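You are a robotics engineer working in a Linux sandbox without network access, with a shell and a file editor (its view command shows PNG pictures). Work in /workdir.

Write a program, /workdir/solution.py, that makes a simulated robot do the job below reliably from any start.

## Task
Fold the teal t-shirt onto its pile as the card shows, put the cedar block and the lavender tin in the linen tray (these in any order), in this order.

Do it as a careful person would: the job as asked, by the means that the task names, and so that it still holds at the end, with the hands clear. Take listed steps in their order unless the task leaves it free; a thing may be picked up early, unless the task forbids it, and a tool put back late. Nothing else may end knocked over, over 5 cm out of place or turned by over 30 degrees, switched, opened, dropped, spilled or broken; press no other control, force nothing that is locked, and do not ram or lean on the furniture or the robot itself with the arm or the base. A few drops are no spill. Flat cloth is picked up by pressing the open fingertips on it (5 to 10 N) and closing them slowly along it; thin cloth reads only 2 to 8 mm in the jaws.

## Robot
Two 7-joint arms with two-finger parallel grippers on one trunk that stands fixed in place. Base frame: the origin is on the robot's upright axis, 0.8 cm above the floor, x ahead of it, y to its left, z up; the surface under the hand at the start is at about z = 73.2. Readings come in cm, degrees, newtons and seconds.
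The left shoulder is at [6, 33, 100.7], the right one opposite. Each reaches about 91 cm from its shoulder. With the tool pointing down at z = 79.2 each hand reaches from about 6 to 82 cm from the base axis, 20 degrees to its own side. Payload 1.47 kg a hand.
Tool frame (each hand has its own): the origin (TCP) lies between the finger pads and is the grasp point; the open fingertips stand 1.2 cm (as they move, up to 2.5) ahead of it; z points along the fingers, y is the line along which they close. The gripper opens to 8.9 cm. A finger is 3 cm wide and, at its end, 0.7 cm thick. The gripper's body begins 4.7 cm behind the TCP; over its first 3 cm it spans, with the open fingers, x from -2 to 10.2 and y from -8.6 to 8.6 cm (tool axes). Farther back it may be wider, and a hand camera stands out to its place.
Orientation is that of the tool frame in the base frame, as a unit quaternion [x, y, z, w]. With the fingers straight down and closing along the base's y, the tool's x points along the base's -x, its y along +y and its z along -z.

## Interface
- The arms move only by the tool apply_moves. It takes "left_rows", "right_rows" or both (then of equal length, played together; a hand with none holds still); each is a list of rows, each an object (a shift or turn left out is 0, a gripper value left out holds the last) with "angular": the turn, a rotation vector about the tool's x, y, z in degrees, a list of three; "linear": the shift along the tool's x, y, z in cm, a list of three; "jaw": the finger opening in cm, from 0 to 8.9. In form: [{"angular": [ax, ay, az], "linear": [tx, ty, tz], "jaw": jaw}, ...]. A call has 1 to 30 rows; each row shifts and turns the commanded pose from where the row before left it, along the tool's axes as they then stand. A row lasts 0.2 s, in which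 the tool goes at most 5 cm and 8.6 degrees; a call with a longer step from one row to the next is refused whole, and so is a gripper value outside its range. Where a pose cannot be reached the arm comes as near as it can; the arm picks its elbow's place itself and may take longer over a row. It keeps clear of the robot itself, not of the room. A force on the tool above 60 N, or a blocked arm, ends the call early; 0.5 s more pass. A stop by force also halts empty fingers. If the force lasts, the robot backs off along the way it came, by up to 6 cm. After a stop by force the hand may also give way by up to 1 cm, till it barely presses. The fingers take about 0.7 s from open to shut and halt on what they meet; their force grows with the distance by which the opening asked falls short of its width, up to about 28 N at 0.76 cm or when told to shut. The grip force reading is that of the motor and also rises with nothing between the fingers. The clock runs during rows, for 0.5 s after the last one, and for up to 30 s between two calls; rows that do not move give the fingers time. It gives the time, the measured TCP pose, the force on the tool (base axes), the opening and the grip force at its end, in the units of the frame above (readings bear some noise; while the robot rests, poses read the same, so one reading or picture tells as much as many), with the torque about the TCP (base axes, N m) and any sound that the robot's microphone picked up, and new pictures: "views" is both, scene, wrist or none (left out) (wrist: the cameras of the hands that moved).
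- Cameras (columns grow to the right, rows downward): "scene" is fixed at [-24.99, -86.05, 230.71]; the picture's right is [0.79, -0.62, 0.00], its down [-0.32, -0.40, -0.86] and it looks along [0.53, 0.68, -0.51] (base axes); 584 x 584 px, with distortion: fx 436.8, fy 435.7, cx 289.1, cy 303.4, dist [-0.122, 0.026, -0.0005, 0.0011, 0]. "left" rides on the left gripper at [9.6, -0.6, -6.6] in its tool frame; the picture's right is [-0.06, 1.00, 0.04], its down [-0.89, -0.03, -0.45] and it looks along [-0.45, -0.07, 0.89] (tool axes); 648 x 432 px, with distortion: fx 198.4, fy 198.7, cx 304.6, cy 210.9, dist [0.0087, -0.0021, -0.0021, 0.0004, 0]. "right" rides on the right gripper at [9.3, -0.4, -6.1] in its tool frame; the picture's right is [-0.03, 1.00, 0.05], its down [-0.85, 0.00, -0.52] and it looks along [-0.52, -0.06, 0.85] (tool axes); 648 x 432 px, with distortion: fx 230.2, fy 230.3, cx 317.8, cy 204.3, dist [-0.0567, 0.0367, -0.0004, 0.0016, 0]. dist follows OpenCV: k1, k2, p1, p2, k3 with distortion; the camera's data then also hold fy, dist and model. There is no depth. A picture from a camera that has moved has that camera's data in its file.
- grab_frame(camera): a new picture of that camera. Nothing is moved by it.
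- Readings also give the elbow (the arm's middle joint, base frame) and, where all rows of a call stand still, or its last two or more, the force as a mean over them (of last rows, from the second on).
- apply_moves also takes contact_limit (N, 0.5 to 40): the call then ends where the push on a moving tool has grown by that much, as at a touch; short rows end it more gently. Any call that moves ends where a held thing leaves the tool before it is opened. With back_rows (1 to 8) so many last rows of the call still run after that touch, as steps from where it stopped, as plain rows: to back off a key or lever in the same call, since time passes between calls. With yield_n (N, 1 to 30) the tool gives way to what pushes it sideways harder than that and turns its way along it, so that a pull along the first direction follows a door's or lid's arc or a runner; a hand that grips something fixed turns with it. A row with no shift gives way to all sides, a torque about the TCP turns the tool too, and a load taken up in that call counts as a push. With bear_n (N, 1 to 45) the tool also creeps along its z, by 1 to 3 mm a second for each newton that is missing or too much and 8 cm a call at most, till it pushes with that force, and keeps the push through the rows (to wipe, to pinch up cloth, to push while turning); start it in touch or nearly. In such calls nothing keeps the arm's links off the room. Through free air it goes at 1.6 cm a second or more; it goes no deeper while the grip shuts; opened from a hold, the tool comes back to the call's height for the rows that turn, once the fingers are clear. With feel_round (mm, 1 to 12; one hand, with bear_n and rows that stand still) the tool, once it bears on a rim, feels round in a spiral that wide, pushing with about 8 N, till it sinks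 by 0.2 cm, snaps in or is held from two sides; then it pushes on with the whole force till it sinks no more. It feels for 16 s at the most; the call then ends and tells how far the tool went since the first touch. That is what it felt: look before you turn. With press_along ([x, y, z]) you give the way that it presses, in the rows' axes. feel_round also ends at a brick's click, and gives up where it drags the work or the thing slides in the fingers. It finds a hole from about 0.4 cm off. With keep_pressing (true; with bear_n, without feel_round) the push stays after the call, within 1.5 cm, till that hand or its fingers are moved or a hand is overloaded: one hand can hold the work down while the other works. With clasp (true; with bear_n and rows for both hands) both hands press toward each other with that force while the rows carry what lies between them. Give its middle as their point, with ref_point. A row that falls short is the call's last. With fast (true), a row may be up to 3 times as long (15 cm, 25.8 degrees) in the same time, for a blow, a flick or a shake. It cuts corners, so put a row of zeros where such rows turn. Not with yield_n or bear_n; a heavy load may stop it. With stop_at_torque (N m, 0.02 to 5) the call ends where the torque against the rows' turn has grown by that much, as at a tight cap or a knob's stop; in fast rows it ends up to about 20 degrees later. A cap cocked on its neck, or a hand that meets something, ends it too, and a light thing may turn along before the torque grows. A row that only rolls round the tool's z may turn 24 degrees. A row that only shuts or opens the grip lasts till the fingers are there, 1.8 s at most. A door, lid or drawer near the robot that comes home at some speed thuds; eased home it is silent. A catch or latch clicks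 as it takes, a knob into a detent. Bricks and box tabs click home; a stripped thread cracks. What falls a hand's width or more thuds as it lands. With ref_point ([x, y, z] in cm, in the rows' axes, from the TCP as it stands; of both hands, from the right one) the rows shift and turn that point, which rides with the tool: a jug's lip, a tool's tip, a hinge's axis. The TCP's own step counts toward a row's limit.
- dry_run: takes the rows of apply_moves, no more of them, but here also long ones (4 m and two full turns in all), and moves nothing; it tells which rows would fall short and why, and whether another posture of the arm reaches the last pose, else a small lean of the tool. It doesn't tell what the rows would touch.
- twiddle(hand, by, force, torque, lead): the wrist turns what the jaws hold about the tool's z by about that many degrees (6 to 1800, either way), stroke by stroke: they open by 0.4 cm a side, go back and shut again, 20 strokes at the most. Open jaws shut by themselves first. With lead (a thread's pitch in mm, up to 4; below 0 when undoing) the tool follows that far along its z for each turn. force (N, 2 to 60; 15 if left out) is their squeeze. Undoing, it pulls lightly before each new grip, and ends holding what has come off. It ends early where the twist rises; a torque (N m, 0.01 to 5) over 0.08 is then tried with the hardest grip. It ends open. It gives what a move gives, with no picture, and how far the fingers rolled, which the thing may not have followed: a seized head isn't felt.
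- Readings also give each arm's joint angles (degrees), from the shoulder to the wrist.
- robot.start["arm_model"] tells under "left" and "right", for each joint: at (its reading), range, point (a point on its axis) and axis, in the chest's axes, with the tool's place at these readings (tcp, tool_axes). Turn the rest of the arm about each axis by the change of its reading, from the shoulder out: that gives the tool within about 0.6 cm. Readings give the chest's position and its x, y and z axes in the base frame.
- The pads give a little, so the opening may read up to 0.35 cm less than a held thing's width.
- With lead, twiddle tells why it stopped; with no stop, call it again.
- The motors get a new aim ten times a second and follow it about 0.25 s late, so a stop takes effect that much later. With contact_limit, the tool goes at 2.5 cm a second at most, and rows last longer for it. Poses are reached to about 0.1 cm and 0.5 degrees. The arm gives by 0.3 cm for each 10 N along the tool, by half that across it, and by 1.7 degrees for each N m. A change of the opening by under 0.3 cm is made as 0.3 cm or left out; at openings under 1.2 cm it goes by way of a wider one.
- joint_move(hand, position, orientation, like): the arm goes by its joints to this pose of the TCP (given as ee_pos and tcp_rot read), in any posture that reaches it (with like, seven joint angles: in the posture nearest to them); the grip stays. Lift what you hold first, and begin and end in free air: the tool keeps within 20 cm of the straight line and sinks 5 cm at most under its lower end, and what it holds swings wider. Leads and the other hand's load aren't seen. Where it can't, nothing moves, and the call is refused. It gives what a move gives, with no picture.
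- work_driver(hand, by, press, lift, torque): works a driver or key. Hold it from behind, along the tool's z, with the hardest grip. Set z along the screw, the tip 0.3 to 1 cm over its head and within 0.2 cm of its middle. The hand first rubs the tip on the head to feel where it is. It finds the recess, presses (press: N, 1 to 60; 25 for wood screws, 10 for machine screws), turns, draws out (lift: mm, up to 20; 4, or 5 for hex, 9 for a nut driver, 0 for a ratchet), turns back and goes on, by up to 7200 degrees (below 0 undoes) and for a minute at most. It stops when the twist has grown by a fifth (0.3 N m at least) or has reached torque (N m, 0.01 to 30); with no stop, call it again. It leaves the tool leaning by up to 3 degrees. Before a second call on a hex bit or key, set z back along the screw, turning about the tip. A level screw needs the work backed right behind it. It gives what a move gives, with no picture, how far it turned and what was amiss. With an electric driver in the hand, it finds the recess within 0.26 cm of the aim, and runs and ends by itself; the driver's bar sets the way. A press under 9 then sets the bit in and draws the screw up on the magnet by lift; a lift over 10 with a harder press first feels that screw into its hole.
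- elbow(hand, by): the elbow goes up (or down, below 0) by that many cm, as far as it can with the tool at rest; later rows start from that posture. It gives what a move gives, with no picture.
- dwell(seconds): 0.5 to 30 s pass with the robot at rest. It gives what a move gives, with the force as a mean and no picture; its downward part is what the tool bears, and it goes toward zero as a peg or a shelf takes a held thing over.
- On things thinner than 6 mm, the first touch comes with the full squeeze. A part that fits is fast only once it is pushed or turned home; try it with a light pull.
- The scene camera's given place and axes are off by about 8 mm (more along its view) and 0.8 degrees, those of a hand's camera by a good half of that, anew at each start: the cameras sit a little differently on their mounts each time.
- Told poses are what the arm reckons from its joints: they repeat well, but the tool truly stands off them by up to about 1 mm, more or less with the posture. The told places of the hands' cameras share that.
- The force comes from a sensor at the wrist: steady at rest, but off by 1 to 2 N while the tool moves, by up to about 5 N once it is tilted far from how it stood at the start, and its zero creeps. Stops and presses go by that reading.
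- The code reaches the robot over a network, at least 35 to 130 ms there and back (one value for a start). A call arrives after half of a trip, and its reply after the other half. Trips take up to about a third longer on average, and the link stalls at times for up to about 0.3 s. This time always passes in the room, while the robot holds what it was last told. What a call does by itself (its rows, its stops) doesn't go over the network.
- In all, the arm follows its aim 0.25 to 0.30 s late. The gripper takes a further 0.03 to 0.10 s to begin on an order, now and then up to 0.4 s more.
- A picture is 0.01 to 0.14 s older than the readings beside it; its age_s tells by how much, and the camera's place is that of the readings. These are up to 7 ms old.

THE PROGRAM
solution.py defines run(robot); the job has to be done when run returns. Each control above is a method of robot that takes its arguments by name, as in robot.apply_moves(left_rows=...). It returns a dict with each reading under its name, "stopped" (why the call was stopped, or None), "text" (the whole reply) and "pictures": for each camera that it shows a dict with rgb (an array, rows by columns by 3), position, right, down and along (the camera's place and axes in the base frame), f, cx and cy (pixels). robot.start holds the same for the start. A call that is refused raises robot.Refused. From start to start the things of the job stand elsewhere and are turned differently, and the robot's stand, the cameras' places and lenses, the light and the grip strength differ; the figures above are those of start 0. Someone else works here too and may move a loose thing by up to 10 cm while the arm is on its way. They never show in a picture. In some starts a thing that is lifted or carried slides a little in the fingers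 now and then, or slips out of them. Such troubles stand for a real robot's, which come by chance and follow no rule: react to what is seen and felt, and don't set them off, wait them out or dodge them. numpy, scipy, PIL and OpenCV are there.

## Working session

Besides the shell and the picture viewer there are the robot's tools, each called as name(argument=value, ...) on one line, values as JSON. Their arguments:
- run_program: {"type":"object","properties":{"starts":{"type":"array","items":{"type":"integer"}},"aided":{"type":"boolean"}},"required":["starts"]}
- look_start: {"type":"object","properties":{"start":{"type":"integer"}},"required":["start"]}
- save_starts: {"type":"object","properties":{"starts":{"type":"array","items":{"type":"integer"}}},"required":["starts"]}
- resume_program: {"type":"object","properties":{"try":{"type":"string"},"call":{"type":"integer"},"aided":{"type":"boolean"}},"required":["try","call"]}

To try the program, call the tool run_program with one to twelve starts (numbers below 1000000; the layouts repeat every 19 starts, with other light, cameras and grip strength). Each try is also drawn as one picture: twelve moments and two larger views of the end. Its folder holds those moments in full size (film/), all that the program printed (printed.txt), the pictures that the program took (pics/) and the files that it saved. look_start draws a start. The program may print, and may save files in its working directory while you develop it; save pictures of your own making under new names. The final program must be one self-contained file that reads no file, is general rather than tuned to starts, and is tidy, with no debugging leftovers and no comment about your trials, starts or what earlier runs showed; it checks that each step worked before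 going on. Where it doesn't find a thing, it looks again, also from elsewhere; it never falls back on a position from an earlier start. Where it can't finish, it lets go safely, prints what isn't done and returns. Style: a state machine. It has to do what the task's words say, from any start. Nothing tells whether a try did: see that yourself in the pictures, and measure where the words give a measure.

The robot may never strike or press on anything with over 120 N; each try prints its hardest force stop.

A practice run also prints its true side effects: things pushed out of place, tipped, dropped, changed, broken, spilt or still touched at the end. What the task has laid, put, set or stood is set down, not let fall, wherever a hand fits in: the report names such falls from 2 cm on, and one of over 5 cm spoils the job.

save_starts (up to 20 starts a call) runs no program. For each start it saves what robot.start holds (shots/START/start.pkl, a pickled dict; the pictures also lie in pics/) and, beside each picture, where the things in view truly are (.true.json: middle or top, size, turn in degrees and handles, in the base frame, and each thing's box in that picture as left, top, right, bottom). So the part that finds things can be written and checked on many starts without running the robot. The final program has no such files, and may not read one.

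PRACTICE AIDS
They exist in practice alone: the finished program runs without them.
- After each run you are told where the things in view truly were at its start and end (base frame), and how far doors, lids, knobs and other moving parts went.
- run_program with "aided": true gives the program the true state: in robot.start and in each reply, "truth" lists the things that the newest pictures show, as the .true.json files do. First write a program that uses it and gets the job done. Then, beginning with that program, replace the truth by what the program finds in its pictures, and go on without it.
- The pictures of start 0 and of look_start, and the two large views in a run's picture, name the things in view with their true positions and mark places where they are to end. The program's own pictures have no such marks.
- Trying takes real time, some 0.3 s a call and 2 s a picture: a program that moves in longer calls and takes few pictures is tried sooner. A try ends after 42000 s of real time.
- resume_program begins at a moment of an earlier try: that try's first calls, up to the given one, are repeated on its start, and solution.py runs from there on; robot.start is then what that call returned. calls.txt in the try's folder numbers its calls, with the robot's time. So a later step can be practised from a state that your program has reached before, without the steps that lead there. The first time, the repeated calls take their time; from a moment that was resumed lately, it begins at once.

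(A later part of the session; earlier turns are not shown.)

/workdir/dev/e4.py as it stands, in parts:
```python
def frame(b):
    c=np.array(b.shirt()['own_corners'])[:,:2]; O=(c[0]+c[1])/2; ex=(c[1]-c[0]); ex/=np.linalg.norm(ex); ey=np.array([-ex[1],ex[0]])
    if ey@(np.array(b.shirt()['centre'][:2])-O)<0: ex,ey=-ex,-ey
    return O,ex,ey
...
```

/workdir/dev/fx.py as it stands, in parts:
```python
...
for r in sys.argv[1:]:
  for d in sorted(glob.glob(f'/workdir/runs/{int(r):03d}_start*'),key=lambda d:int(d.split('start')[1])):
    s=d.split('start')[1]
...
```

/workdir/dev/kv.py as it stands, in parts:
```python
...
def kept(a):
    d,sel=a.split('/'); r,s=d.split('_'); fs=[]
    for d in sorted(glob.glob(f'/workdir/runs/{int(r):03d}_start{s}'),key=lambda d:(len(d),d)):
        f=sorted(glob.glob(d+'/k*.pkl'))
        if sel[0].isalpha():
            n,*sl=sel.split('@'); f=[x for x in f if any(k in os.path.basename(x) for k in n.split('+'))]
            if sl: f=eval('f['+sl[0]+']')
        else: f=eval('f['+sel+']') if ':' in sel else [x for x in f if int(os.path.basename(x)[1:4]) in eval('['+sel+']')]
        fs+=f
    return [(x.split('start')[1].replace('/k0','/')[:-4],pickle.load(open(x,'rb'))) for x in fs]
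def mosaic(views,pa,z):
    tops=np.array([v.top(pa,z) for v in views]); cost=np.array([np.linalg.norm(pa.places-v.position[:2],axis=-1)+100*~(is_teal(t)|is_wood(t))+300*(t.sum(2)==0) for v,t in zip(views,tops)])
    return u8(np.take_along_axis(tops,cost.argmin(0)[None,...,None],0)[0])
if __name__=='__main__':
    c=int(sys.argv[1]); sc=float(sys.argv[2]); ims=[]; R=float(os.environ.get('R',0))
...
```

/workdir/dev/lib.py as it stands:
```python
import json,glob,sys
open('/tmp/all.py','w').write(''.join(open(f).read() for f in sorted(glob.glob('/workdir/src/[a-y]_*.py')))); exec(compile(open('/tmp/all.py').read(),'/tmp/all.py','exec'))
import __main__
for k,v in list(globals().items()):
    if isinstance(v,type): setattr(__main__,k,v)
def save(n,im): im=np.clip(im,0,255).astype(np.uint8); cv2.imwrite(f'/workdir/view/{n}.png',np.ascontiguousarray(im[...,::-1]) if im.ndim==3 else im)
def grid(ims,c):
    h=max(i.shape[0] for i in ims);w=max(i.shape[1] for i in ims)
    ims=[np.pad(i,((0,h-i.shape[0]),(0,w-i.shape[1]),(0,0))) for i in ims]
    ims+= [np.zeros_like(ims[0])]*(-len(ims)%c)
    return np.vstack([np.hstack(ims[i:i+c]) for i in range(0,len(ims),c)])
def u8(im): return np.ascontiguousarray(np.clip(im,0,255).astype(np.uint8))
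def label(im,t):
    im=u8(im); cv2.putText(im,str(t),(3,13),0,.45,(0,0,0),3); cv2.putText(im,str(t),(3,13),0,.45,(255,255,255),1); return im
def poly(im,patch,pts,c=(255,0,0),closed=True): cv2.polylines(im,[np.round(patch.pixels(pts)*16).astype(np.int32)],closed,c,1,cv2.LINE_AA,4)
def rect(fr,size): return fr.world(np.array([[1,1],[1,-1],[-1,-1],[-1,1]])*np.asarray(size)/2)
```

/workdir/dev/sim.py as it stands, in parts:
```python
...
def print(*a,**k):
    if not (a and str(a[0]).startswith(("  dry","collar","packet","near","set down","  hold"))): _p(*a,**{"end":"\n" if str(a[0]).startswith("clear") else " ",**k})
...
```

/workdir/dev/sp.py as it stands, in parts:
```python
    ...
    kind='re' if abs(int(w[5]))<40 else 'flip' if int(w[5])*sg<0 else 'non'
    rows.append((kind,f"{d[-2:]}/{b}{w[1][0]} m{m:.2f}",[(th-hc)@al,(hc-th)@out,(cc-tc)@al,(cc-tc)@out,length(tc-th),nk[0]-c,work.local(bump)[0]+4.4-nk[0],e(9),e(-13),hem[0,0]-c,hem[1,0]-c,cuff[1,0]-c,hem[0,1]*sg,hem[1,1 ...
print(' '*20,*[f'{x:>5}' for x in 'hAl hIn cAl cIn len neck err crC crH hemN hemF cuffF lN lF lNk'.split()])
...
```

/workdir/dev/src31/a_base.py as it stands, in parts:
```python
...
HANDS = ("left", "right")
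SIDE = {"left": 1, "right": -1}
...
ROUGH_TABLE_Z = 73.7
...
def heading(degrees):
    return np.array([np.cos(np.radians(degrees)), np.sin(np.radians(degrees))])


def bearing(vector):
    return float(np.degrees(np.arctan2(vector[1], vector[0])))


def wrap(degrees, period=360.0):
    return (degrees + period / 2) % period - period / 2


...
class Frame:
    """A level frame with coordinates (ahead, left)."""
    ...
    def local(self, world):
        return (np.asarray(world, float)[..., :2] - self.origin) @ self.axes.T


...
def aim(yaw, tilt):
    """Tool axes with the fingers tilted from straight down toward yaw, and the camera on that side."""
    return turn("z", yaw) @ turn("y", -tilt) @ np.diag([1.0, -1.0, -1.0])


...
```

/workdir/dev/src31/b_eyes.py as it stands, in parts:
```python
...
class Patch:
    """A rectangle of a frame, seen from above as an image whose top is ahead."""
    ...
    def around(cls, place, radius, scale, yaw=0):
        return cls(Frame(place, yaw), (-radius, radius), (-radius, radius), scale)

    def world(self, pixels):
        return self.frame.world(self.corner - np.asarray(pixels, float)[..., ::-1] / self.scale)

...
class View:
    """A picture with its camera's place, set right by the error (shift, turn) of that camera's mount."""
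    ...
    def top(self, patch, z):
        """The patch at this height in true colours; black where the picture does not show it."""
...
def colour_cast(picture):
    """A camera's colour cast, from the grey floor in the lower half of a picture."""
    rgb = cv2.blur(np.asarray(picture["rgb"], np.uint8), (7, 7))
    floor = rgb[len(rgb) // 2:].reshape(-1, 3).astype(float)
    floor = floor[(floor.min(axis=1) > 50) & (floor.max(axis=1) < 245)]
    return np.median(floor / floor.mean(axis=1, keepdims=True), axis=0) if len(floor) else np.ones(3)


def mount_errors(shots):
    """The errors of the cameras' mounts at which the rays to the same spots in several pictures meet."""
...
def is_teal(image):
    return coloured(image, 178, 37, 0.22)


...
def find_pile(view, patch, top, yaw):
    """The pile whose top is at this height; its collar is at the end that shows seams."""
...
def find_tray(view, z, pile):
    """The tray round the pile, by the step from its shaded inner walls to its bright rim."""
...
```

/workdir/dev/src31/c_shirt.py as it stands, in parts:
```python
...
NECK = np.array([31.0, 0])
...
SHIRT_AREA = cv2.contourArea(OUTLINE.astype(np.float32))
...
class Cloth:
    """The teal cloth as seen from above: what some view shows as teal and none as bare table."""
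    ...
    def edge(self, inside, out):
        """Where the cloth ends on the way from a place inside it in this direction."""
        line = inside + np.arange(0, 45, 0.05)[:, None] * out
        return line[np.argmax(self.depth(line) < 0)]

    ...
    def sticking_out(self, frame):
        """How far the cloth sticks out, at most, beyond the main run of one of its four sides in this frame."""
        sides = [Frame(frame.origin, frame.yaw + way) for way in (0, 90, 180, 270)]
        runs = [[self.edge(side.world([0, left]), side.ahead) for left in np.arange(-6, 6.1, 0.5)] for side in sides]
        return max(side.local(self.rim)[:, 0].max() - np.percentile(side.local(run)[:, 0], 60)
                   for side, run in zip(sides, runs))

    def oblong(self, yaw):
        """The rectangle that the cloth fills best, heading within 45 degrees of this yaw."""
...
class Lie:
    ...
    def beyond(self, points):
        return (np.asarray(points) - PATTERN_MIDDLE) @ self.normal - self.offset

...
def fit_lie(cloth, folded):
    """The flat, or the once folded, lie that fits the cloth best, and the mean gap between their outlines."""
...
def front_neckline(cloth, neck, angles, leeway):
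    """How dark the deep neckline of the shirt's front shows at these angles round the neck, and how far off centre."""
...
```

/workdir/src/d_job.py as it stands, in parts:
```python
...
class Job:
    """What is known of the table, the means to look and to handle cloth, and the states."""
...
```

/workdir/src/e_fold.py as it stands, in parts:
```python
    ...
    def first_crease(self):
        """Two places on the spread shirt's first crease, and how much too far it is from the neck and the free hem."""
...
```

```bash
cd /workdir/dev && cat > rp.py <<'EOF'
"""replay of a final-build try from its pictures"""
from kv import *
def pics(d):
    out=[]
    for f in sorted(glob.glob(d+'/pics/*.json'),key=lambda f:(int(os.path.basename(f).split('_')[0]),f)):
        n,h=os.path.basename(f)[:-5].split('_')[:2]
        if h not in HANDS or int(n)==0 or 'true' in f: continue
        p=json.load(open(f)); p['rgb']=cv2.imread(f[:-4]+'png')[...,::-1].copy(); out.append((int(n),h,p))
    return out
def replay(r,s):
    d=f'/workdir/runs/{int(r):03d}_start{s}'
    if os.path.exists(d+'/rp.pkl'): return pickle.load(open(d+'/rp.pkl','rb'))
    P=pics(d); shots=[(h,p) for n,h,p in P[:8]]; er=mount_errors(shots); ca={h:colour_cast(p) for h,p in shots[-2:]}
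    V=lambda h,p:View(p,er[h],ca[h])
    def nominal(h,p):
        p0=json.load(open(d+f'/pics/000_{h}.json')); R0=np.array([p0['right'],p0['down'],p0['along']]).T; R=np.array([p['right'],p['down'],p['along']]).T
        h7,p7=[x for x in shots[-2:] if x[0]==h][0]; R7=np.array([p7['right'],p7['down'],p7['along']]).T
        off=R7.T@(np.array([54,22*SIDE[h],ROUGH_TABLE_Z+48])-p7['position'])
        return np.array(p['position'])+R@off, R@R7.T@aim(0,34)
    z=np.mean([nominal(h,p)[0][2]-32 for n,h,p in P[8:10]]); ev=[]; i=8; work=None
    while i<len(P):
        n,h,p=P[i]; c,a=nominal(h,p); H=c[2]-z; tilt=np.degrees(np.arccos(-a[2,2]))
        if abs(H-43)<1.5 and i+1<len(P) and P[i+1][0]==n+1:
            c2=nominal(*P[i+1][1:])[0]
            if work is None: yaw=bearing(c-c2)-90; work=Frame((c+c2)[:2]/2-11*heading(yaw),yaw)
            ev.append(('cloth',n,[V(h,p),V(*P[i+1][1:])])); i+=1
        elif abs(H-32)<.9 and tilt<33: ev.append(('down',n,[V(h,p)]))
        elif abs(H-34)<.9 and tilt<33: ev.append(('final',n,[V(h,p)]))
        elif abs(H-34)<2: ev.append(('trail',n,[V(h,p)]))
        else: ev.append(('other',n,[V(h,p)]))
        i+=1
    pickle.dump((z,work,ev),open(d+'/rp.pkl','wb')); return z,work,ev
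def starts(r): return sorted(int(d.split('start')[1]) for d in glob.glob(f'/workdir/runs/{int(r):03d}_start*') if '_' not in d.split('start')[1])
class Rb: start={}
def line(a):
    r,s=a; z,work,ev=replay(r,s); o=[]; ims=[]; tab=Patch(work,(-5,48),(-70,70),5); pl=None
    for i,(kind,n,views) in enumerate(ev):
        if kind=='trail': o.append('u')
        if kind=='cloth':
            try: c=Cloth(views,tab,z+.3)
            except Hitch: o.append('none'); continue
            if c.area>.45*SHIRT_AREA+40:
                lie,m=fit_lie(c,True); j=Job(Rb); j.cloth,j.lie=c,lie; t=f'm{m:.2f}'; cr=-lie.beyond(np.array([(0,0),NECK]))
                if m<.35 and abs(wrap(lie.frame.yaw-work.yaw-90*lie.open_side))<22 and cr.min()>2 and cr.max()<14:
                    dk,_=front_neckline(c,lie.neck(c),lie.open_side*np.linspace(32,70,18),(1,1)); t+=' '+'UD'[int(dk<.03)]+'lr'[lie.open_side<0]+f'{j.first_crease()[1]}'
                o.append(t)
            else:
                ob=Cloth(views,tab,z+1.1).oblong(work.yaw); o.append(f'<{n}:{ob.size}{ob.filled:.2f}>')
        if kind=='final':
            if ev[i-1][0]=='down':
                v=ev[i-1][2][0]; pl=find_pile(v,Patch.around(v.position[:2]-[3,0],22,8),z+4.4,work.yaw); tr=find_tray(v,z,pl); pile=Frame(pl.frame.origin,pl.frame.yaw+np.clip(wrap(tr.frame.yaw-pl.frame.yaw,180)/2,-2,2))
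            pa=Patch.around(pile.origin,30,8); cloth=Cloth(views,pa,z+5.9); frame,size,filled=cloth.oblong(pile.yaw); rim=pile.local(cloth.rim)
            neck=Frame(cloth.edge(frame.origin,frame.ahead)-.5*frame.ahead,frame.yaw); dk,oc=front_neckline(cloth,neck,np.linspace(-70,70,36),(1.5,3.5))
            o.append(f"\n     STACK{n} {size} {rim.min(0)}{rim.max(0)} f{filled:.2f} yaw{wrap(frame.yaw-pile.yaw):.0f} out{cloth.sticking_out(frame):.1f} dk{dk:.2f} oc{oc:.1f} aside{pile.local([frame.origin,neck.world([0,oc])])[:,1]}"+('' if i+1<len(ev) and ev[i+1][0]=='final' else '\n'))
            if not(i+1<len(ev) and ev[i+1][0]=='final'):
                pa=Patch(pile,(-12,12),(-12,12),9); im=u8(views[0].top(pa,z+5.9)); poly(im,pa,rect(pile,(17.8,16.3)),(255,255,0)); ims.append(label(im,f"{s}/{n}"+' pat'*(ev[i-1][0]=='final')+' OK'*(i+1<len(ev) and ev[i+1][0]=='down')))
    return re.sub(r'\[ +','[',re.sub(r'(\d|\.)  +',r'\1 ',f'{s}: '+' '.join(o))).rstrip(),ims
if __name__=='__main__':
    from multiprocessing import Pool
    r=sys.argv[1]; res=Pool(4).map(line,[(r,s) for s in sys.argv[2:] or starts(r)])
    for t,_ in res: print(t)
    save('a',grid([i for _,ims in res for i in ims],8))
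EOF
nproc; time OMP_NUM_THREADS=1 python3 rp.py 32
```

```text
2
380: <29:[16.9 17.3]0.76> u u m0.29 m0.28 m0.26 Dr[0.7 -1. ] m0.39 m0.48 m0.87 u u m0.12 m0.31 Ur[-1.6 1. ] m0.31 Dr[-2.1 0.2] m0.50 m0.31 Dr[-2.1 -0.2] u m0.19 m0.22 m0.23 Ur[-1.7 -0.2] m0.25 Dr[-1.3 -0.6] <272:[14.4 31.8]0.88> <280:[33.4 14.5]0.85> u u m0.27 m0.10 Dr[0.7 0.5] <327:[15. 33.2]0.92> <334:[34. 14.8]0.90> <346:[17.4 15.4]0.88> 
     STACK359 [17.8 15.1] [-7.6 -8.2][10.4 7.1] f0.87 yaw4 out0.9 dk0.00 oc-0.0 aside[-0.2 0.3]
 <369:[13.9 25.6]0.71> u u m0.23 m0.26 m0.28 Dr[-0.5 -2.8] m0.17 Ur[1.1 1.6] m0.19 Dr[-0.8 0.5] <450:[14.4 33.2]0.87> <457:[33.4 14.3]0.87> <469:[17. 14.3]0.91> 
     STACK481 [17.2 14.5] [-8.8 -7.6][8.6 6.9] f0.89 yaw-2 out0.6 dk0.13 oc-0.6 aside[-0.3 -1.1] 
     STACK503 [17.6 14.4] [-9.7 -7.6][7.9 6.9] f0.90 yaw-2 out0.5 dk0.13 oc-0.5 aside[-0.3 -1. ]
381: <29:[19.5 20.6]0.65> u u m0.17 m0.26 u m0.15 m0.28 u m0.22 m0.19 u m0.18 m0.11 Ul[-0.2 0.8] m0.22 Dl[0.5 -1.5] m0.21 Ul[-1.2 -0.3] m0.21 Dl[0.8 -2.3] u m0.15 m0.10 Dr[1.2 0.5] <258:[14.8 33.5]0.93> <266:[33.9 14.6]0.93> <278:[17.3 15.4]0.89> 
     STACK290 [17.8 15.2] [-8.7 -8. ][9.7 7.7] f0.92 yaw4 out0.7 dk0.13 oc0.3 aside[-0.2 0.7] 
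     STACK312 [17.6 15.1] [-9.1 -7.8][9. 8.] f0.93 yaw4 out0.6 dk0.12 oc-0.0 aside[0.1 0.7]
382: <28:[20.3 16.1]0.69> u u m0.31 m0.28 Ur[0.8 1.3] m0.17 Dr[-1.4 -0.8] m0.17 Ur[0.2 -0.8] m0.19 Dr[-1. -0.4] <124:[14.1 33.3]0.88> <132:[33.5 14.4]0.87> <145:[17.7 14.1]0.91> 
     STACK161 [17.7 15. ] [-9.1 -7.9][8.6 7.1] f0.86 yaw-0 out0.5 dk0.11 oc-0.7 aside[-0.4 -1.2] 
     STACK184 [18. 15.2] [-9.6 -8.2][8.4 7.1] f0.86 yaw-0 out0.5 dk0.13 oc-0.3 aside[-0.5 -0.8]
383: <29:[19.5 20.7]0.65> u u m0.23 m0.25 m0.41 m0.21 Dr[-1. -1.4] <116:[14.2 33.4]0.83> u u m0.36 u m0.12 m0.26 Dr[-1.2 -0.2] <185:[13.7 32.9]0.89> <193:[33.8 14. ]0.85> <205:[16.8 14.9]0.88> 
     STACK218 [17.3 14. ] [-8.4 -7.6][9.1 6.4] f0.86 yaw-3 out0.6 dk0.08 oc-1.2 aside[-0.5 -2.1]
 <228:[14.7 25.5]0.66> u u m0.11 m0.19 u m0.18 m0.35 u m0.33 <334:[16. 33.8]0.59> u u m0.14 m0.18 <384:[24.3 27.5]0.65> u u m0.18 u m0.19 m0.15 m0.23 Dr[0.6 0.2] <461:[15.3 32.4]0.87> <469:[32.7 15.2]0.88> <480:[16.6 15. ]0.91> 
     STACK494 [17.5 15.1] [-8.2 -7.2][9.1 8. ] f0.89 yaw2 out0.6 dk0.01 oc3.3 aside[0.5 4.1]
 <503:[13.9 14.3]0.80> u u u u <546:[15.8 22.6]0.73> u u m0.13 m0.45 m0.20 Dr[-0.1 1. ] <603:[14.2 33.1]0.85> u u u u m0.32 Dl[-5.5 -3.3] m0.45 u m0.12 m0.71 m0.42 m0.26 Dr[0.3 -0.4] <718:[15.1 32.6]0.81> u u m0.15 m0.19 u u m0.20 u <801:[20.8 37.4]0.57> <816:[23.2 37. ]0.52> u u m0.18 m0.59 m0.23 Dr[-0.6 0.5] <872:[14.2 31.7]0.89> <880:[33.5 14.1]0.87> <891:[17. 14.7]0.89> 
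     STACK904 [17.8 14.4] [-7.7 -7.9][9.9 6.5] f0.86 yaw2 out0.7 dk0.02 oc-0.3 aside[-0.8 -0.9] 
     STACK925 [17.6 14.5] [-8. -7.8][9.6 6.7] f0.88 yaw0 out0.6 dk0.14 oc-0.4 aside[-0.6 -1. ]
384: <29:[20.2 15.8]0.70> u u m0.21 m0.31 m0.32 Ur[0.5 -1.3] m0.07 Dr[-0.3 -0.4] <114:[13.9 33.3]0.93> <123:[34.3 13.9]0.92> <135:[18. 14.4]0.91> 
     STACK150 [18.4 14.7] [-9.9 -7.9][8.1 7.3] f0.89 yaw-4 out0.8 dk0.15 oc-0.1 aside[-0.3 -0.9] 
     STACK173 [17.9 14.7] [-9.7 -7.9][8. 7.2] f0.91 yaw-2 out0.9 dk0.17 oc-0.4 aside[-0.3 -1. ]
385: <30:[18.5 16.9]0.75> u u m0.14 m0.29 Dr[-1.9 -1.3] m0.22 Ur[0.3 0.7] m0.22 Dr[0.3 0.4] <116:[14.7 32.6]0.90> <125:[33.4 14.7]0.90> <137:[17.8 15.2]0.88> 
     STACK151 [18.2 15.1] [-8.5 -7.9][9.7 7.3] f0.90 yaw3 out0.4 dk0.01 oc3.3 aside[-0.4 3.4]
 <161:[13.8 25.2]0.74> u u u u m0.24 m0.82 m0.81 u u m0.21 m0.23 u m0.19 m0.39 u m0.23 m0.29 u m0.26 m0.26 u m0.24 m0.22 Dr[1.2 0.3] m0.33 Ur[-1.8 -1.7] m0.24 Dr[-0.6 0.3] <429:[14.3 32. ]0.89> <437:[33.8 14.3]0.88> <448:[17.4 15.3]0.87> 
     STACK461 [17.3 14.5] [-8.3 -7.8][9.5 7.6] f0.90 yaw9 out0.4 dk0.12 oc0.7 aside[-0.1 1.7]
 <470:[13.6 21.5]0.70> u u m0.18 u m0.12 m0.25 Dr[-1.4 -1. ] m0.35 m0.18 Dr[0.6 0.5] <557:[14.8 32.7]0.91> <564:[34. 14.5]0.90> <575:[18. 15.3]0.88> 
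     STACK588 [17.6 14.3] [-8.7 -7.5][8.9 6.9] f0.90 yaw2 out0.5 dk0.11 oc1.5 aside[-0.4 1.4] 
     STACK609 [17.6 14.4] [-9.2 -7.6][8.4 6.8] f0.91 yaw0 out0.5 dk0.13 oc1.7 aside[-0.4 1.2]
 <618:[13.8 24.6]0.71> u u <644:[15.6 39.2]0.63> u u m0.13 m0.24 u m0.23 m0.23 Ur[-0.5 0.7] m0.21 Dr[1.3 0.1] m0.26 Ur[-0.5 -2.1] m0.31 Dr[-2.1 -0.8] u m0.23 m0.23 Dr[-3.3 0.2] m0.36 m0.19 Dr[2.5 0.7] m0.42 u m0.19 m0.23 Ur[-2. -0.9] m0.30 Dr[-1. 0.2] <856:[15.1 31.4]0.86> <864:[32.9 15.5]0.85> u u m0.21 m0.23 m0.32 Dr[4.4 -1.4] m0.32 Ur[0.8 -0.3] m0.19 Dr[1.4 -1.1] m0.33 Ur[-0.8 -2.5] u m0.15 m0.30 Dr[1.4 0.5] m0.29 Dr[-1.8 0.2] m0.25 Ur[0.3 -1.2] m0.27 Dr[0.2 -0.3] <1017:[13.8 32.3]0.88> <1025:[34.3 14. ]0.86> <1036:[17.8 14.2]0.87> 
     STACK1048 [17.7 15.1] [-7.8 -6.8][9.8 8.8] f0.82 yaw11 out0.6 dk0.03 oc2.3 aside[0.5 4.2]
 <1057:[13.2 23.9]0.78> u u
386: <30:[16.4 17.8]0.75> u u m0.27 m0.35 Dr[-1.3 -1.7] m0.42 m0.39 u u m0.14 m0.20 m0.59 m0.32 Dr[-2.6 -1.5] m0.38 u m0.10 m0.62 m0.31 Dr[-0.7 -0.7] <248:[14.6 33.1]0.79> u u m0.16 m0.21 m0.40 m0.45 u m0.12 m0.84 m0.29 Ur[-0.2 -1.9] m0.36 u u m0.10 m0.14 m0.70 m0.23 Dr[-0.8 0.3] <434:[13.4 33.8]0.89> <441:[33.8 14.1]0.88> <453:[17.6 14.2]0.90> 
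     STACK465 [17.7 14.8] [-8.9 -6.4][9.6 8.5] f0.88 yaw5 out0.7 dk0.13 oc-0.1 aside[0.8 1.4] 
     STACK487 [17.5 14.6] [-9.1 -6.4][9. 8.7] f0.89 yaw6 out0.8 dk0.13 oc-0.1 aside[1. 1.6]
387: <28:[15.4 20.4]0.71> u u u u m0.49 u u m0.19 m0.35 m0.21 Ul[1.9 -1.5] m0.13 Dl[-0.9 -1.1] <160:[14.4 34. ]0.89> <168:[34.7 13.7]0.91> <180:[17.7 14.1]0.90> 
     STACK194 [18.9 15.5] [-9.2 -8.1][9.7 7.4] f0.86 yaw-1 out1.0 dk0.14 oc-1.8 aside[-0.3 -2.3]
 <204:[15.2 26.1]0.70> u u m0.17 m0.31 m0.13 Dl[-0.2 0.5] <264:[14.3 33.7]0.91> <272:[34.4 13.9]0.92> <283:[18.1 14.1]0.92> 
     STACK297 [18.6 14.9] [-8.5 -8.4][10.1 6.9] f0.87 yaw-4 out0.9 dk0.12 oc-1.2 aside[-0.7 -2.5]
 <307:[16.3 28.4]0.57> u u m0.17 m0.45 m0.27 Ul[-1.8 -0.2] m0.16 Dl[0.3 -0.2] <378:[14.2 33.4]0.92> <385:[34.4 14.2]0.90> <396:[17. 14.3]0.95> 
     STACK409 [18.5 16.3] [-9.4 -8.7][9.1 7.6] f0.87 yaw-2 out0.8 dk0.13 oc0.5 aside[-0.4 -0.2] 
     STACK431 [18.2 16.7] [-9.5 -8.9][8.7 7.8] f0.86 yaw-2 out0.8 dk0.14 oc0.6 aside[-0.4 -0.1]
 <440:[15.1 24.5]0.67> u u m0.11 m0.35 m0.32 Dl[-0.6 -2.1] m0.13 Ul[0.4 0.2] m0.31 Dl[-1.4 -1.9] m0.16 Ul[-2.6 -0.4] u m0.19 m0.11 Ul[1. 0.4] m0.18 Dl[0.7 -1.5] m0.20 Ul[-0.6 -0.1] m0.15 Dl[0.2 -1. ] <597:[13.7 33.9]0.93> <605:[34.8 13.7]0.92> <616:[18.3 14. ]0.91> 
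     STACK629 [18.3 15.4] [-8.9 -8.5][9.3 6.9] f0.85 yaw-2 out0.8 dk0.13 oc-1.9 aside[-0.6 -2.9]
 <638:[13.8 29.1]0.67> u u <664:[15.6 40.5]0.61> u u m0.23 u m0.26 m0.11 Dl[0.4 1.1] <726:[13.7 34. ]0.92> <733:[34.7 13.6]0.92> <744:[17.9 13.9]0.92> 
     STACK758 [18.1 15.8] [-8.8 -8.5][9.3 7.3] f0.86 yaw-2 out0.7 dk0.14 oc-0.0 aside[-0.4 -0.8] 
     STACK779 [17.5 15.4] [-8.8 -8.5][8.8 7. ] f0.88 yaw-3 out0.6 dk0.15 oc-0.3 aside[-0.6 -1.2]
388: <29:[24.5 16.6]0.68> u u m0.15 m0.63 m0.10 Dr[0.4 0.5] <101:[14.9 34.1]0.90> <109:[34. 14.7]0.91> <122:[18. 15.9]0.90> 
     STACK136 [18.1 17.1] [-8.7 -8.9][9.9 9.7] f0.87 yaw10 out0.9 dk0.12 oc-1.6 aside[0.9 0.5]
 <147:[16.8 27.4]0.72> u u m0.36 u m0.18 m0.13 Dr[-0.2 -0.7] <215:[14.4 33.9]0.90> <223:[34. 14.6]0.90> <235:[17.8 15.4]0.89> 
     STACK249 [18.4 15.5] [-8.3 -8.3][10.4 7.5] f0.90 yaw4 out0.9 dk0.13 oc-0.1 aside[-0.1 0.3] 
     STACK271 [18. 15.4] [-8.4 -8.1][9.8 7.8] f0.91 yaw4 out0.6 dk0.13 oc-0.3 aside[0.1 0.3]
389: <28:[20.2 15.9]0.70> u u m0.41 u <83:[16.8 41.8]0.54> u u m0.20 u m0.12 m0.09 Ul[1. 1.1] m0.23 Ul[-2.6 -2. ] m0.15 Dl[-0. -0.2] m0.13 Ul[0.1 -1. ] u m0.36 m0.19 m0.09 Ul[0.6 -1. ] <234:[14. 34.1]0.90> <242:[34.4 14.1]0.89> <254:[17.3 14. ]0.95> 
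     STACK267 [18.1 14.6] [-8.5 -7.7][9.6 7.2] f0.90 yaw-4 out0.6 dk0.12 oc-0.9 aside[-0.1 -1.5] 
     STACK289 [18.5 14.3] [-9.1 -7.7][9.5 6.9] f0.89 yaw-3 out1.1 dk0.12 oc-0.7 aside[-0.3 -1.5]
390: <28:[20.3 16.2]0.71> u u m0.15 m0.10 Ul[1.6 0.6] m0.09 Dl[1.2 0.7] m0.13 Ul[-1.5 -0.5] m0.14 Dl[1.4 -1.1] u m0.14 m0.16 Dl[-0.1 1.2] <159:[15.5 33.8]0.90> <167:[34. 14.9]0.93> <179:[18.1 15.3]0.94> 
     STACK192 [17.6 17.3] [-8.1 -9. ][9.7 8.3] f0.86 yaw2 out1.0 dk0.11 oc0.3 aside[-0.4 0.1]
 <204:[12.8 28.6]0.72> u u m0.41 u m0.36 m0.24 m0.20 Dr[1.2 -1.7] m0.18 Ur[1.6 -1.1] m0.33 Dr[-1.6 -1. ] m0.24 Ur[-1.4 -1.1] u m0.14 m0.11 Ul[0.8 0.7] m0.14 Dl[0.5 -1.2] <359:[14. 33.7]0.93> <366:[34.2 14.2]0.92> <378:[18.3 14.3]0.93> 
     STACK392 [17.9 14.5] [-8.5 -7.5][9.4 7. ] f0.91 yaw-1 out0.8 dk0.14 oc-0.6 aside[-0.2 -1. ] 
     STACK413 [17.6 14.6] [-8.7 -7.6][8.9 7. ] f0.91 yaw0 out0.8 dk0.12 oc-0.5 aside[-0.3 -0.8]
391: m0.08 m0.07 Dl[2.1 1.5] m0.10 Ul[-0.4 0.3] m0.11 Dl[-1.1 -1.7] m0.08 Ul[-0.4 0.7] u m0.22 m0.14 Dl[-0.1 0.1] <132:[14.9 34.3]0.92> <140:[34.6 14.8]0.92> <152:[18.1 15.3]0.92> 
     STACK167 [18.6 15.6] [-9. -7.5][9.6 8.3] f0.86 yaw1 out0.9 dk0.12 oc0.1 aside[0.4 0.6] 
     STACK190 [18.4 16.1] [-9. -7.7][9.3 8.3] f0.86 yaw-1 out1.0 dk0.15 oc-1.3 aside[0.4 -1.1]/workdir/dev/rp.py:22: RuntimeWarning: invalid value encountered in arccos
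  n,h,p=P[i]; c,a=nominal(h,p); H=c[2]-z; tilt=np.degrees(np.arccos(-a[2,2]))
/workdir/dev/rp.py:22: RuntimeWarning: invalid value encountered in arccos
  n,h,p=P[i]; c,a=nominal(h,p); H=c[2]-z; tilt=np.degrees(np.arccos(-a[2,2]))
/workdir/dev/rp.py:22: RuntimeWarning: invalid value encountered in arccos
  n,h,p=P[i]; c,a=nominal(h,p); H=c[2]-z; tilt=np.degrees(np.arccos(-a[2,2]))

real	1m11.058s
user	2m13.010s
sys	0m3.225s
```

View /workdir/view/a.png

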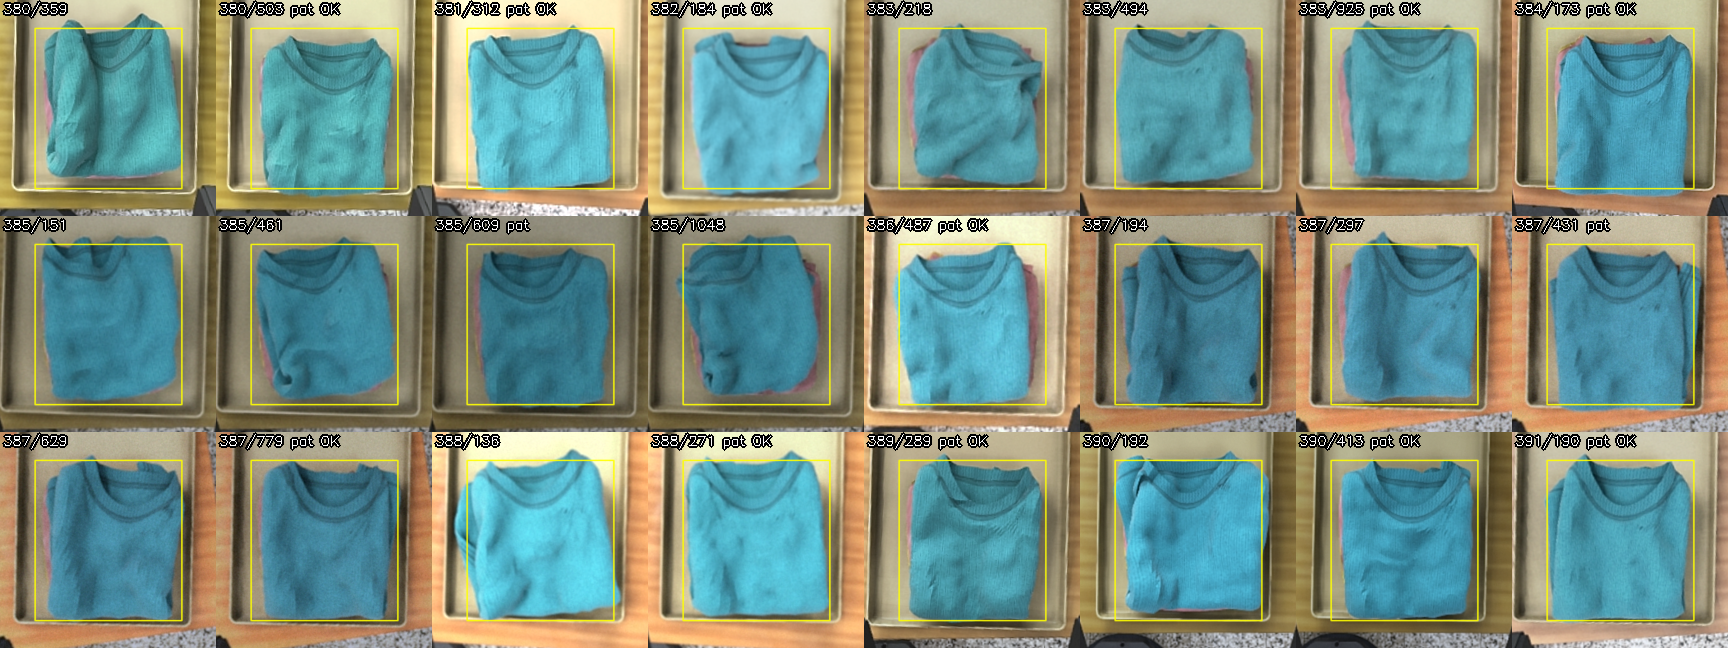

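```bash
cd /workdir/dev && cat > rv.py <<'EOF'
"""rv.py cols scale run_start/from:to ...: contrast close-ups of cloth looks of a final-build try"""
from rp import *
ims=[]; R=float(os.environ.get('R',23))
for a in sys.argv[3:]:
    d,sel=a.split('/'); z,work,ev=replay(*d.split('_')); lo_,hi_=map(int,sel.split(':'))
    for kind,n,views in ev:
        if kind!=os.environ.get('KIND','cloth') or not lo_<=n<=hi_: continue
        cl=Cloth(views,Patch(work,(-5,48),(-70,70),5),z+.3); c=work.local(cl.middle)
        pa=Patch(work,(c[0]-R+2,c[0]+R-4),(c[1]-R,c[1]+R),float(sys.argv[2])); im=views[int(os.environ.get('V',0))].top(pa,z+.5)
        m=is_teal(im); g=im.mean(2); lo,hi=np.percentile(g[m],[1,97]); im=np.where(m[...,None],((g-lo)/(hi-lo)*200+30)[...,None]*[.6,1,1],im*.6)
        ims.append(label(im,f'{d}/{n}'))
save('a',grid(ims,int(sys.argv[1])))
EOF
python3 rv.py 6 7 32_385/60:140 32_385/370:450 32_385/760:870 2>/dev/null; python3 st.py 27 | cut -c1-420; python3 - <<'EOF' 2>/dev/null
from rp import *
for s in starts(32): z,w,_=replay(32,s); print(s,s%19,round(z,2),w.origin,round(w.yaw,1))
EOF
```

```text
51: >U 33.1 32.8 32.3 m0.33 >C >U 40.3 m0.15 >Sl-66 m0.19 D -0.9 0.7 >SIDE [34.2 16.1] 0.84 m0.54 >U 40.4 >U 38.3 m0.15 >C 40.8 m0.19 >Sr-67 m0.17 D -0.4 -1.2 >SIDE [33.2 15.5] 0.88 >TURN [33.5 15.6] 0.89 >HEM drift -0.9 [17.7 16.] 0.9 >stack > [-9.4 -8.1] [8.9 7.6] [18. 15.8] 0.9 yaw 2 top8.6 neck 0.13 -0.1 >PAT > [-9.6 -8.1] [8.7 7.6] [18. 15.8] 0.9 yaw 2 top7.5 neck 0.11 0.2 >take_stock Not done: the lavender tin 
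52: >U 38.1 m0.14 >Sr68 m0.59 >Sr-19 m0.12 D 0.6 -0.0 >SIDE [34.1 16.] 0.9 >TURN [34.6 15.9] 0.9 >HEM drift -1.1 [18.2 16.] 0.9 >stack > [-8.8 -7.8] [9.5 8.4] [18. 16.1] 0.89 yaw 2 top8.7 neck 0.11 0.5 >PAT > [-9.1 -7.6] [9. 8.6] [18. 15.8] 0.9 yaw 2 top7.4 neck 0.12 0.5 >take_stock Not done: the lavender tin is not in the tray. Not done: the cedar block is not in the tray. t 272.1
53: >U 41.4 m0.12 >Sr68 m0.78 >Sr-19 m0.27 D -1.8 -1.2 >Sr-17 m0.66 >Sr-17 m0.24 D -1.5 1.1 >U 40.4 m0.15 >Sr69 m0.7 >Sr-22 m0.24 D -1.7 -0.4 >Sr-11 m0.59 >Sr-17 m0.2 D -0.9 0.2 >SIDE [32.6 14.1] 0.9 >TURN [33.3 13.5] 0.93 >HEM drift -0.7 [17.1 14.] 0.92 >stack > [-8.5 -7.8] [9.4 6.5] [17.9 14.3] 0.9 yaw -1 top8.7 neck 0.1 1.1 >PAT > [-8.6 -7.6] [9.3 6.7] [18. 14.4] 0.9 yaw 0 top7.4 neck 0.11 1.2 >take_stock Not done
54: >U 40.4 m0.13 >Sr68 m0.23 U -2.0 -0.5 >Sr-16 m0.1 D -0.0 -1.4 >SIDE [33.9 14.] 0.89 >TURN [34. 14.1] 0.9 >HEM drift 0.9 [17.7 14.9] 0.87 >stack > [-9.4 -7.6] [9.5 7.8] [18.4 15.4] 0.89 yaw 4 top9.1 neck 0.12 0.1 >PAT > [-9.3 -7.6] [9.1 7.9] [18.3 15.6] 0.88 yaw 2 top7.3 neck 0.14 0.1 >take_stock Not done: the lavender tin is not in the tray. Not done: the cedar block is not in the tray. t 283.3
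55: >U 40.5 m0.18 >C 37.0 m0.49 >Sr-60 m0.21 U -1.1 -1.7 >Sr-20 m0.21 U 0.8 -2.7 >Sr-32 m0.1 D -0.9 -0.1 >SIDE [33.4 14.4] 0.93 >TURN [33.9 14.4] 0.92 >HEM drift -0.2 [17.8 14.4] 0.92 >stack > [-8.9 -7.4] [9.4 7.3] [18.1 14.7] 0.9 yaw 1 top9.0 neck 0.13 0.1 >PAT > [-9.1 -7.3] [8.9 7.5] [17.9 14.9] 0.9 yaw 2 top7.6 neck 0.13 -0.5 >take_stock Not done: the lavender tin is not in the tray. Not done: the cedar block is n
56: >U 36.0 m0.34 >C 41.9 m0.21 >Sr-69 m0.19 D -0.3 -2.6 >Sr-22 m0.15 U -0.1 0.2 >Sr-25 m0.15 D -0.2 0.4 >SIDE [33.1 13.9] 0.94 >TURN [34.4 14.3] 0.91 >HEM drift -0.3 [17.9 14.4] 0.92 >stack > [-9.4 -7.7] [9.1 7.3] [18. 14.5] 0.92 yaw 4 top9.1 neck 0.07 1.5 >PAT > [-9.6 -7.6] [8.4 7.4] [17.9 14.4] 0.91 yaw 4 top7.5 neck 0.15 1.2 >take_stock Not done: the lavender tin is not in the tray. Not done: the cedar block is n
57: >U 38.1 m0.32 >C 42.1 m0.27 >Sr-69 m0.3 >Sr-22 m0.2 D -1.1 -2.7 >Sr-25 m0.18 D 1.0 0.2 >SIDE [33.8 15.3] 0.89 >TURN [33.5 15.] 0.94 >HEM drift 2.4 [17.2 16.5] 0.89 >stack > [-8.9 -8.5] [9.3 7.9] [18. 16.5] 0.88 yaw 2 top8.6 neck 0.11 1.8 >PAT > [-8.8 -8.6] [9. 8.1] [17.6 16.8] 0.89 yaw 1 top7.4 neck 0.12 1.5 >take_stock Not done: the lavender tin is not in the tray. Not done: the cedar block is not in the tray. t
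58: >U 43.1 m0.19 >C 38.6 m0.23 >U 40.9 m0.28 >C 33.7 m0.39 >Sr-76 m0.25 U -2.5 -4.0 >Sr-15 m0.22 D 3.0 -2.5 >Sr-32 m0.25 D -0.9 -2.7 >Sr-32 m0.17 U 1.7 -0.8 >U 40.3 m0.22 >Sl-69 m0.16 D 0.1 0.6 >SIDE [34.6 14.1] 0.91 >TURN [34.2 13.9] 0.93 >HEM drift 1.3 [17.7 14.4] 0.92 >stack > [-9.2 -7.1] [8.8 7.1] [18. 14.] 0.91 yaw -4 top8.9 neck 0.13 0.1 >PAT > [-9.3 -7.1] [8.3 7.1] [17.5 14.2] 0.91 yaw -2 top7.6 neck 0.12 -0.
59: >U 42.6 m0.18 >Sl-72 m0.21 U 0.2 0.7 >Sl21 m0.11 D 1.2 0.2 >SIDE [33.5 15.3] 0.93 >TURN [34.7 15.2] 0.91 >HEM drift 1.0 [18.1 15.4] 0.91 >stack > [-8.8 -7.7] [9.6 7.4] [18.3 15.1] 0.89 yaw -2 top8.6 neck 0.11 -1.9 >fetch Not done: the t-shirt is not folded onto its pile. Not done: the lavender tin is not in the tray. Not done: the cedar block is not in the tray. t 237.4
60: >U 41.1 m0.11 >Sr67 m0.62 >Sr-23 m0.24 D -3.1 -0.2 >Sr-13 m0.16 U 1.9 -1.0 >Sr-22 m0.26 D -3.0 0.1 >U 40.2 m0.3 >C 41.8 m0.18 >U 39.6 >U !in untangle: a pinch took no cloth! >U Not done: the t-shirt is not folded onto its pile. Not done: the lavender tin is not in the tray. Not done: the cedar block is not in the tray. t 342.4
62: >U 38.2 m0.09 >Sr68 m0.21 D -0.4 -0.5 >SIDE [32.3 14.4] 0.91 >TURN [32.7 15.1] 0.89 >HEM drift -1.6 [16.4 15.9] 0.88 >stack > [-9. -8.2] [8.5 7.3] [17.2 15.4] 0.9 yaw -2 top8.9 neck 0.01 -1.8 >fetch Not done: the t-shirt is not folded onto its pile. Not done: the lavender tin is not in the tray. Not done: the cedar block is not in the tray. t 221.8
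63: >U 37.9 m0.12 >C >U 41.7 m0.14 >Sr70 m0.12 D -0.9 -0.1 >SIDE [33.6 13.7] 0.92 >TURN [33.7 14.] 0.92 >HEM drift -0.1 [17.5 14.6] 0.88 >stack > [-8.8 -7.5] [9.5 6.8] [18. 14.1] 0.93 yaw 2 top8.3 neck 0.1 0.2 >PAT > [-8.8 -7.4] [9. 7.] [17.7 14.4] 0.92 yaw 2 top7.5 neck 0.14 -0.1 >take_stock Not done: the lavender tin is not in the tray. Not done: the cedar block is not in the tray. t 299.2
380 0 73.19 [48.7  4.3] 1.0
381 1 74.97 [ 50.  -10.9] -3.3
382 2 73.75 [50.5  0.1] -2.3
383 3 73.48 [49.2 12.6] 2.7
384 4 73.46 [48.1  9.3] 4.3
385 5 74.4 [50.7  9.3] 5.6
386 6 73.2 [51.7 10.2] 6.6
387 7 74.84 [49.4 -2.4] -1.2
388 8 73.57 [48.3 -0.6] 5.4
389 9 74.45 [49.8  0.1] -2.4
390 10 73.11 [50.3  2.3] -6.6
391 11 74.18 [48.9 -8.2] -4.0
```

View /workdir/view/a.png

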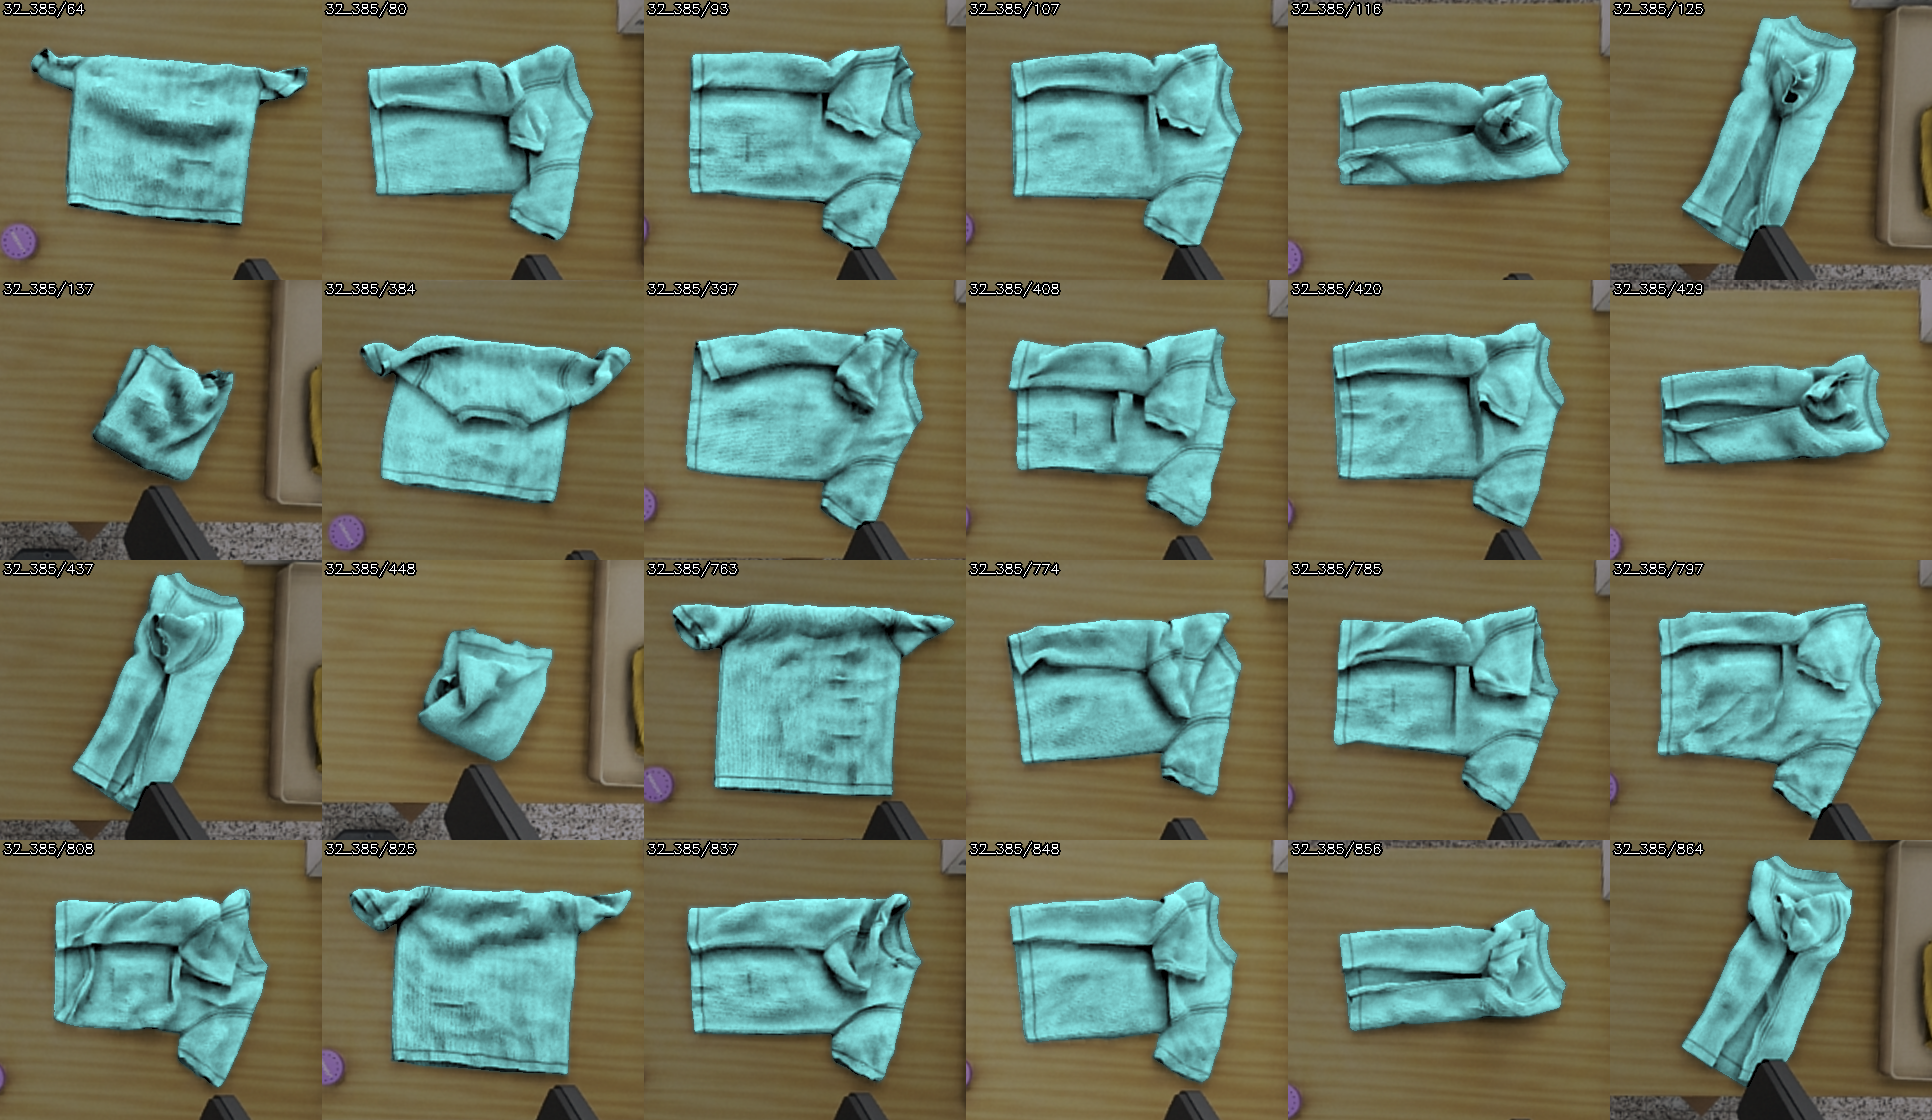

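```bash
cd /workdir/dev && diff ../solution.py final_v1.py && echo same; python3 rv.py 6 7 32_384/100:140 32_391/120:155 32_387/250:285 32_386/420:455 32_383/445:482 32_380/315:348 2>/dev/null
```

```text
same
```

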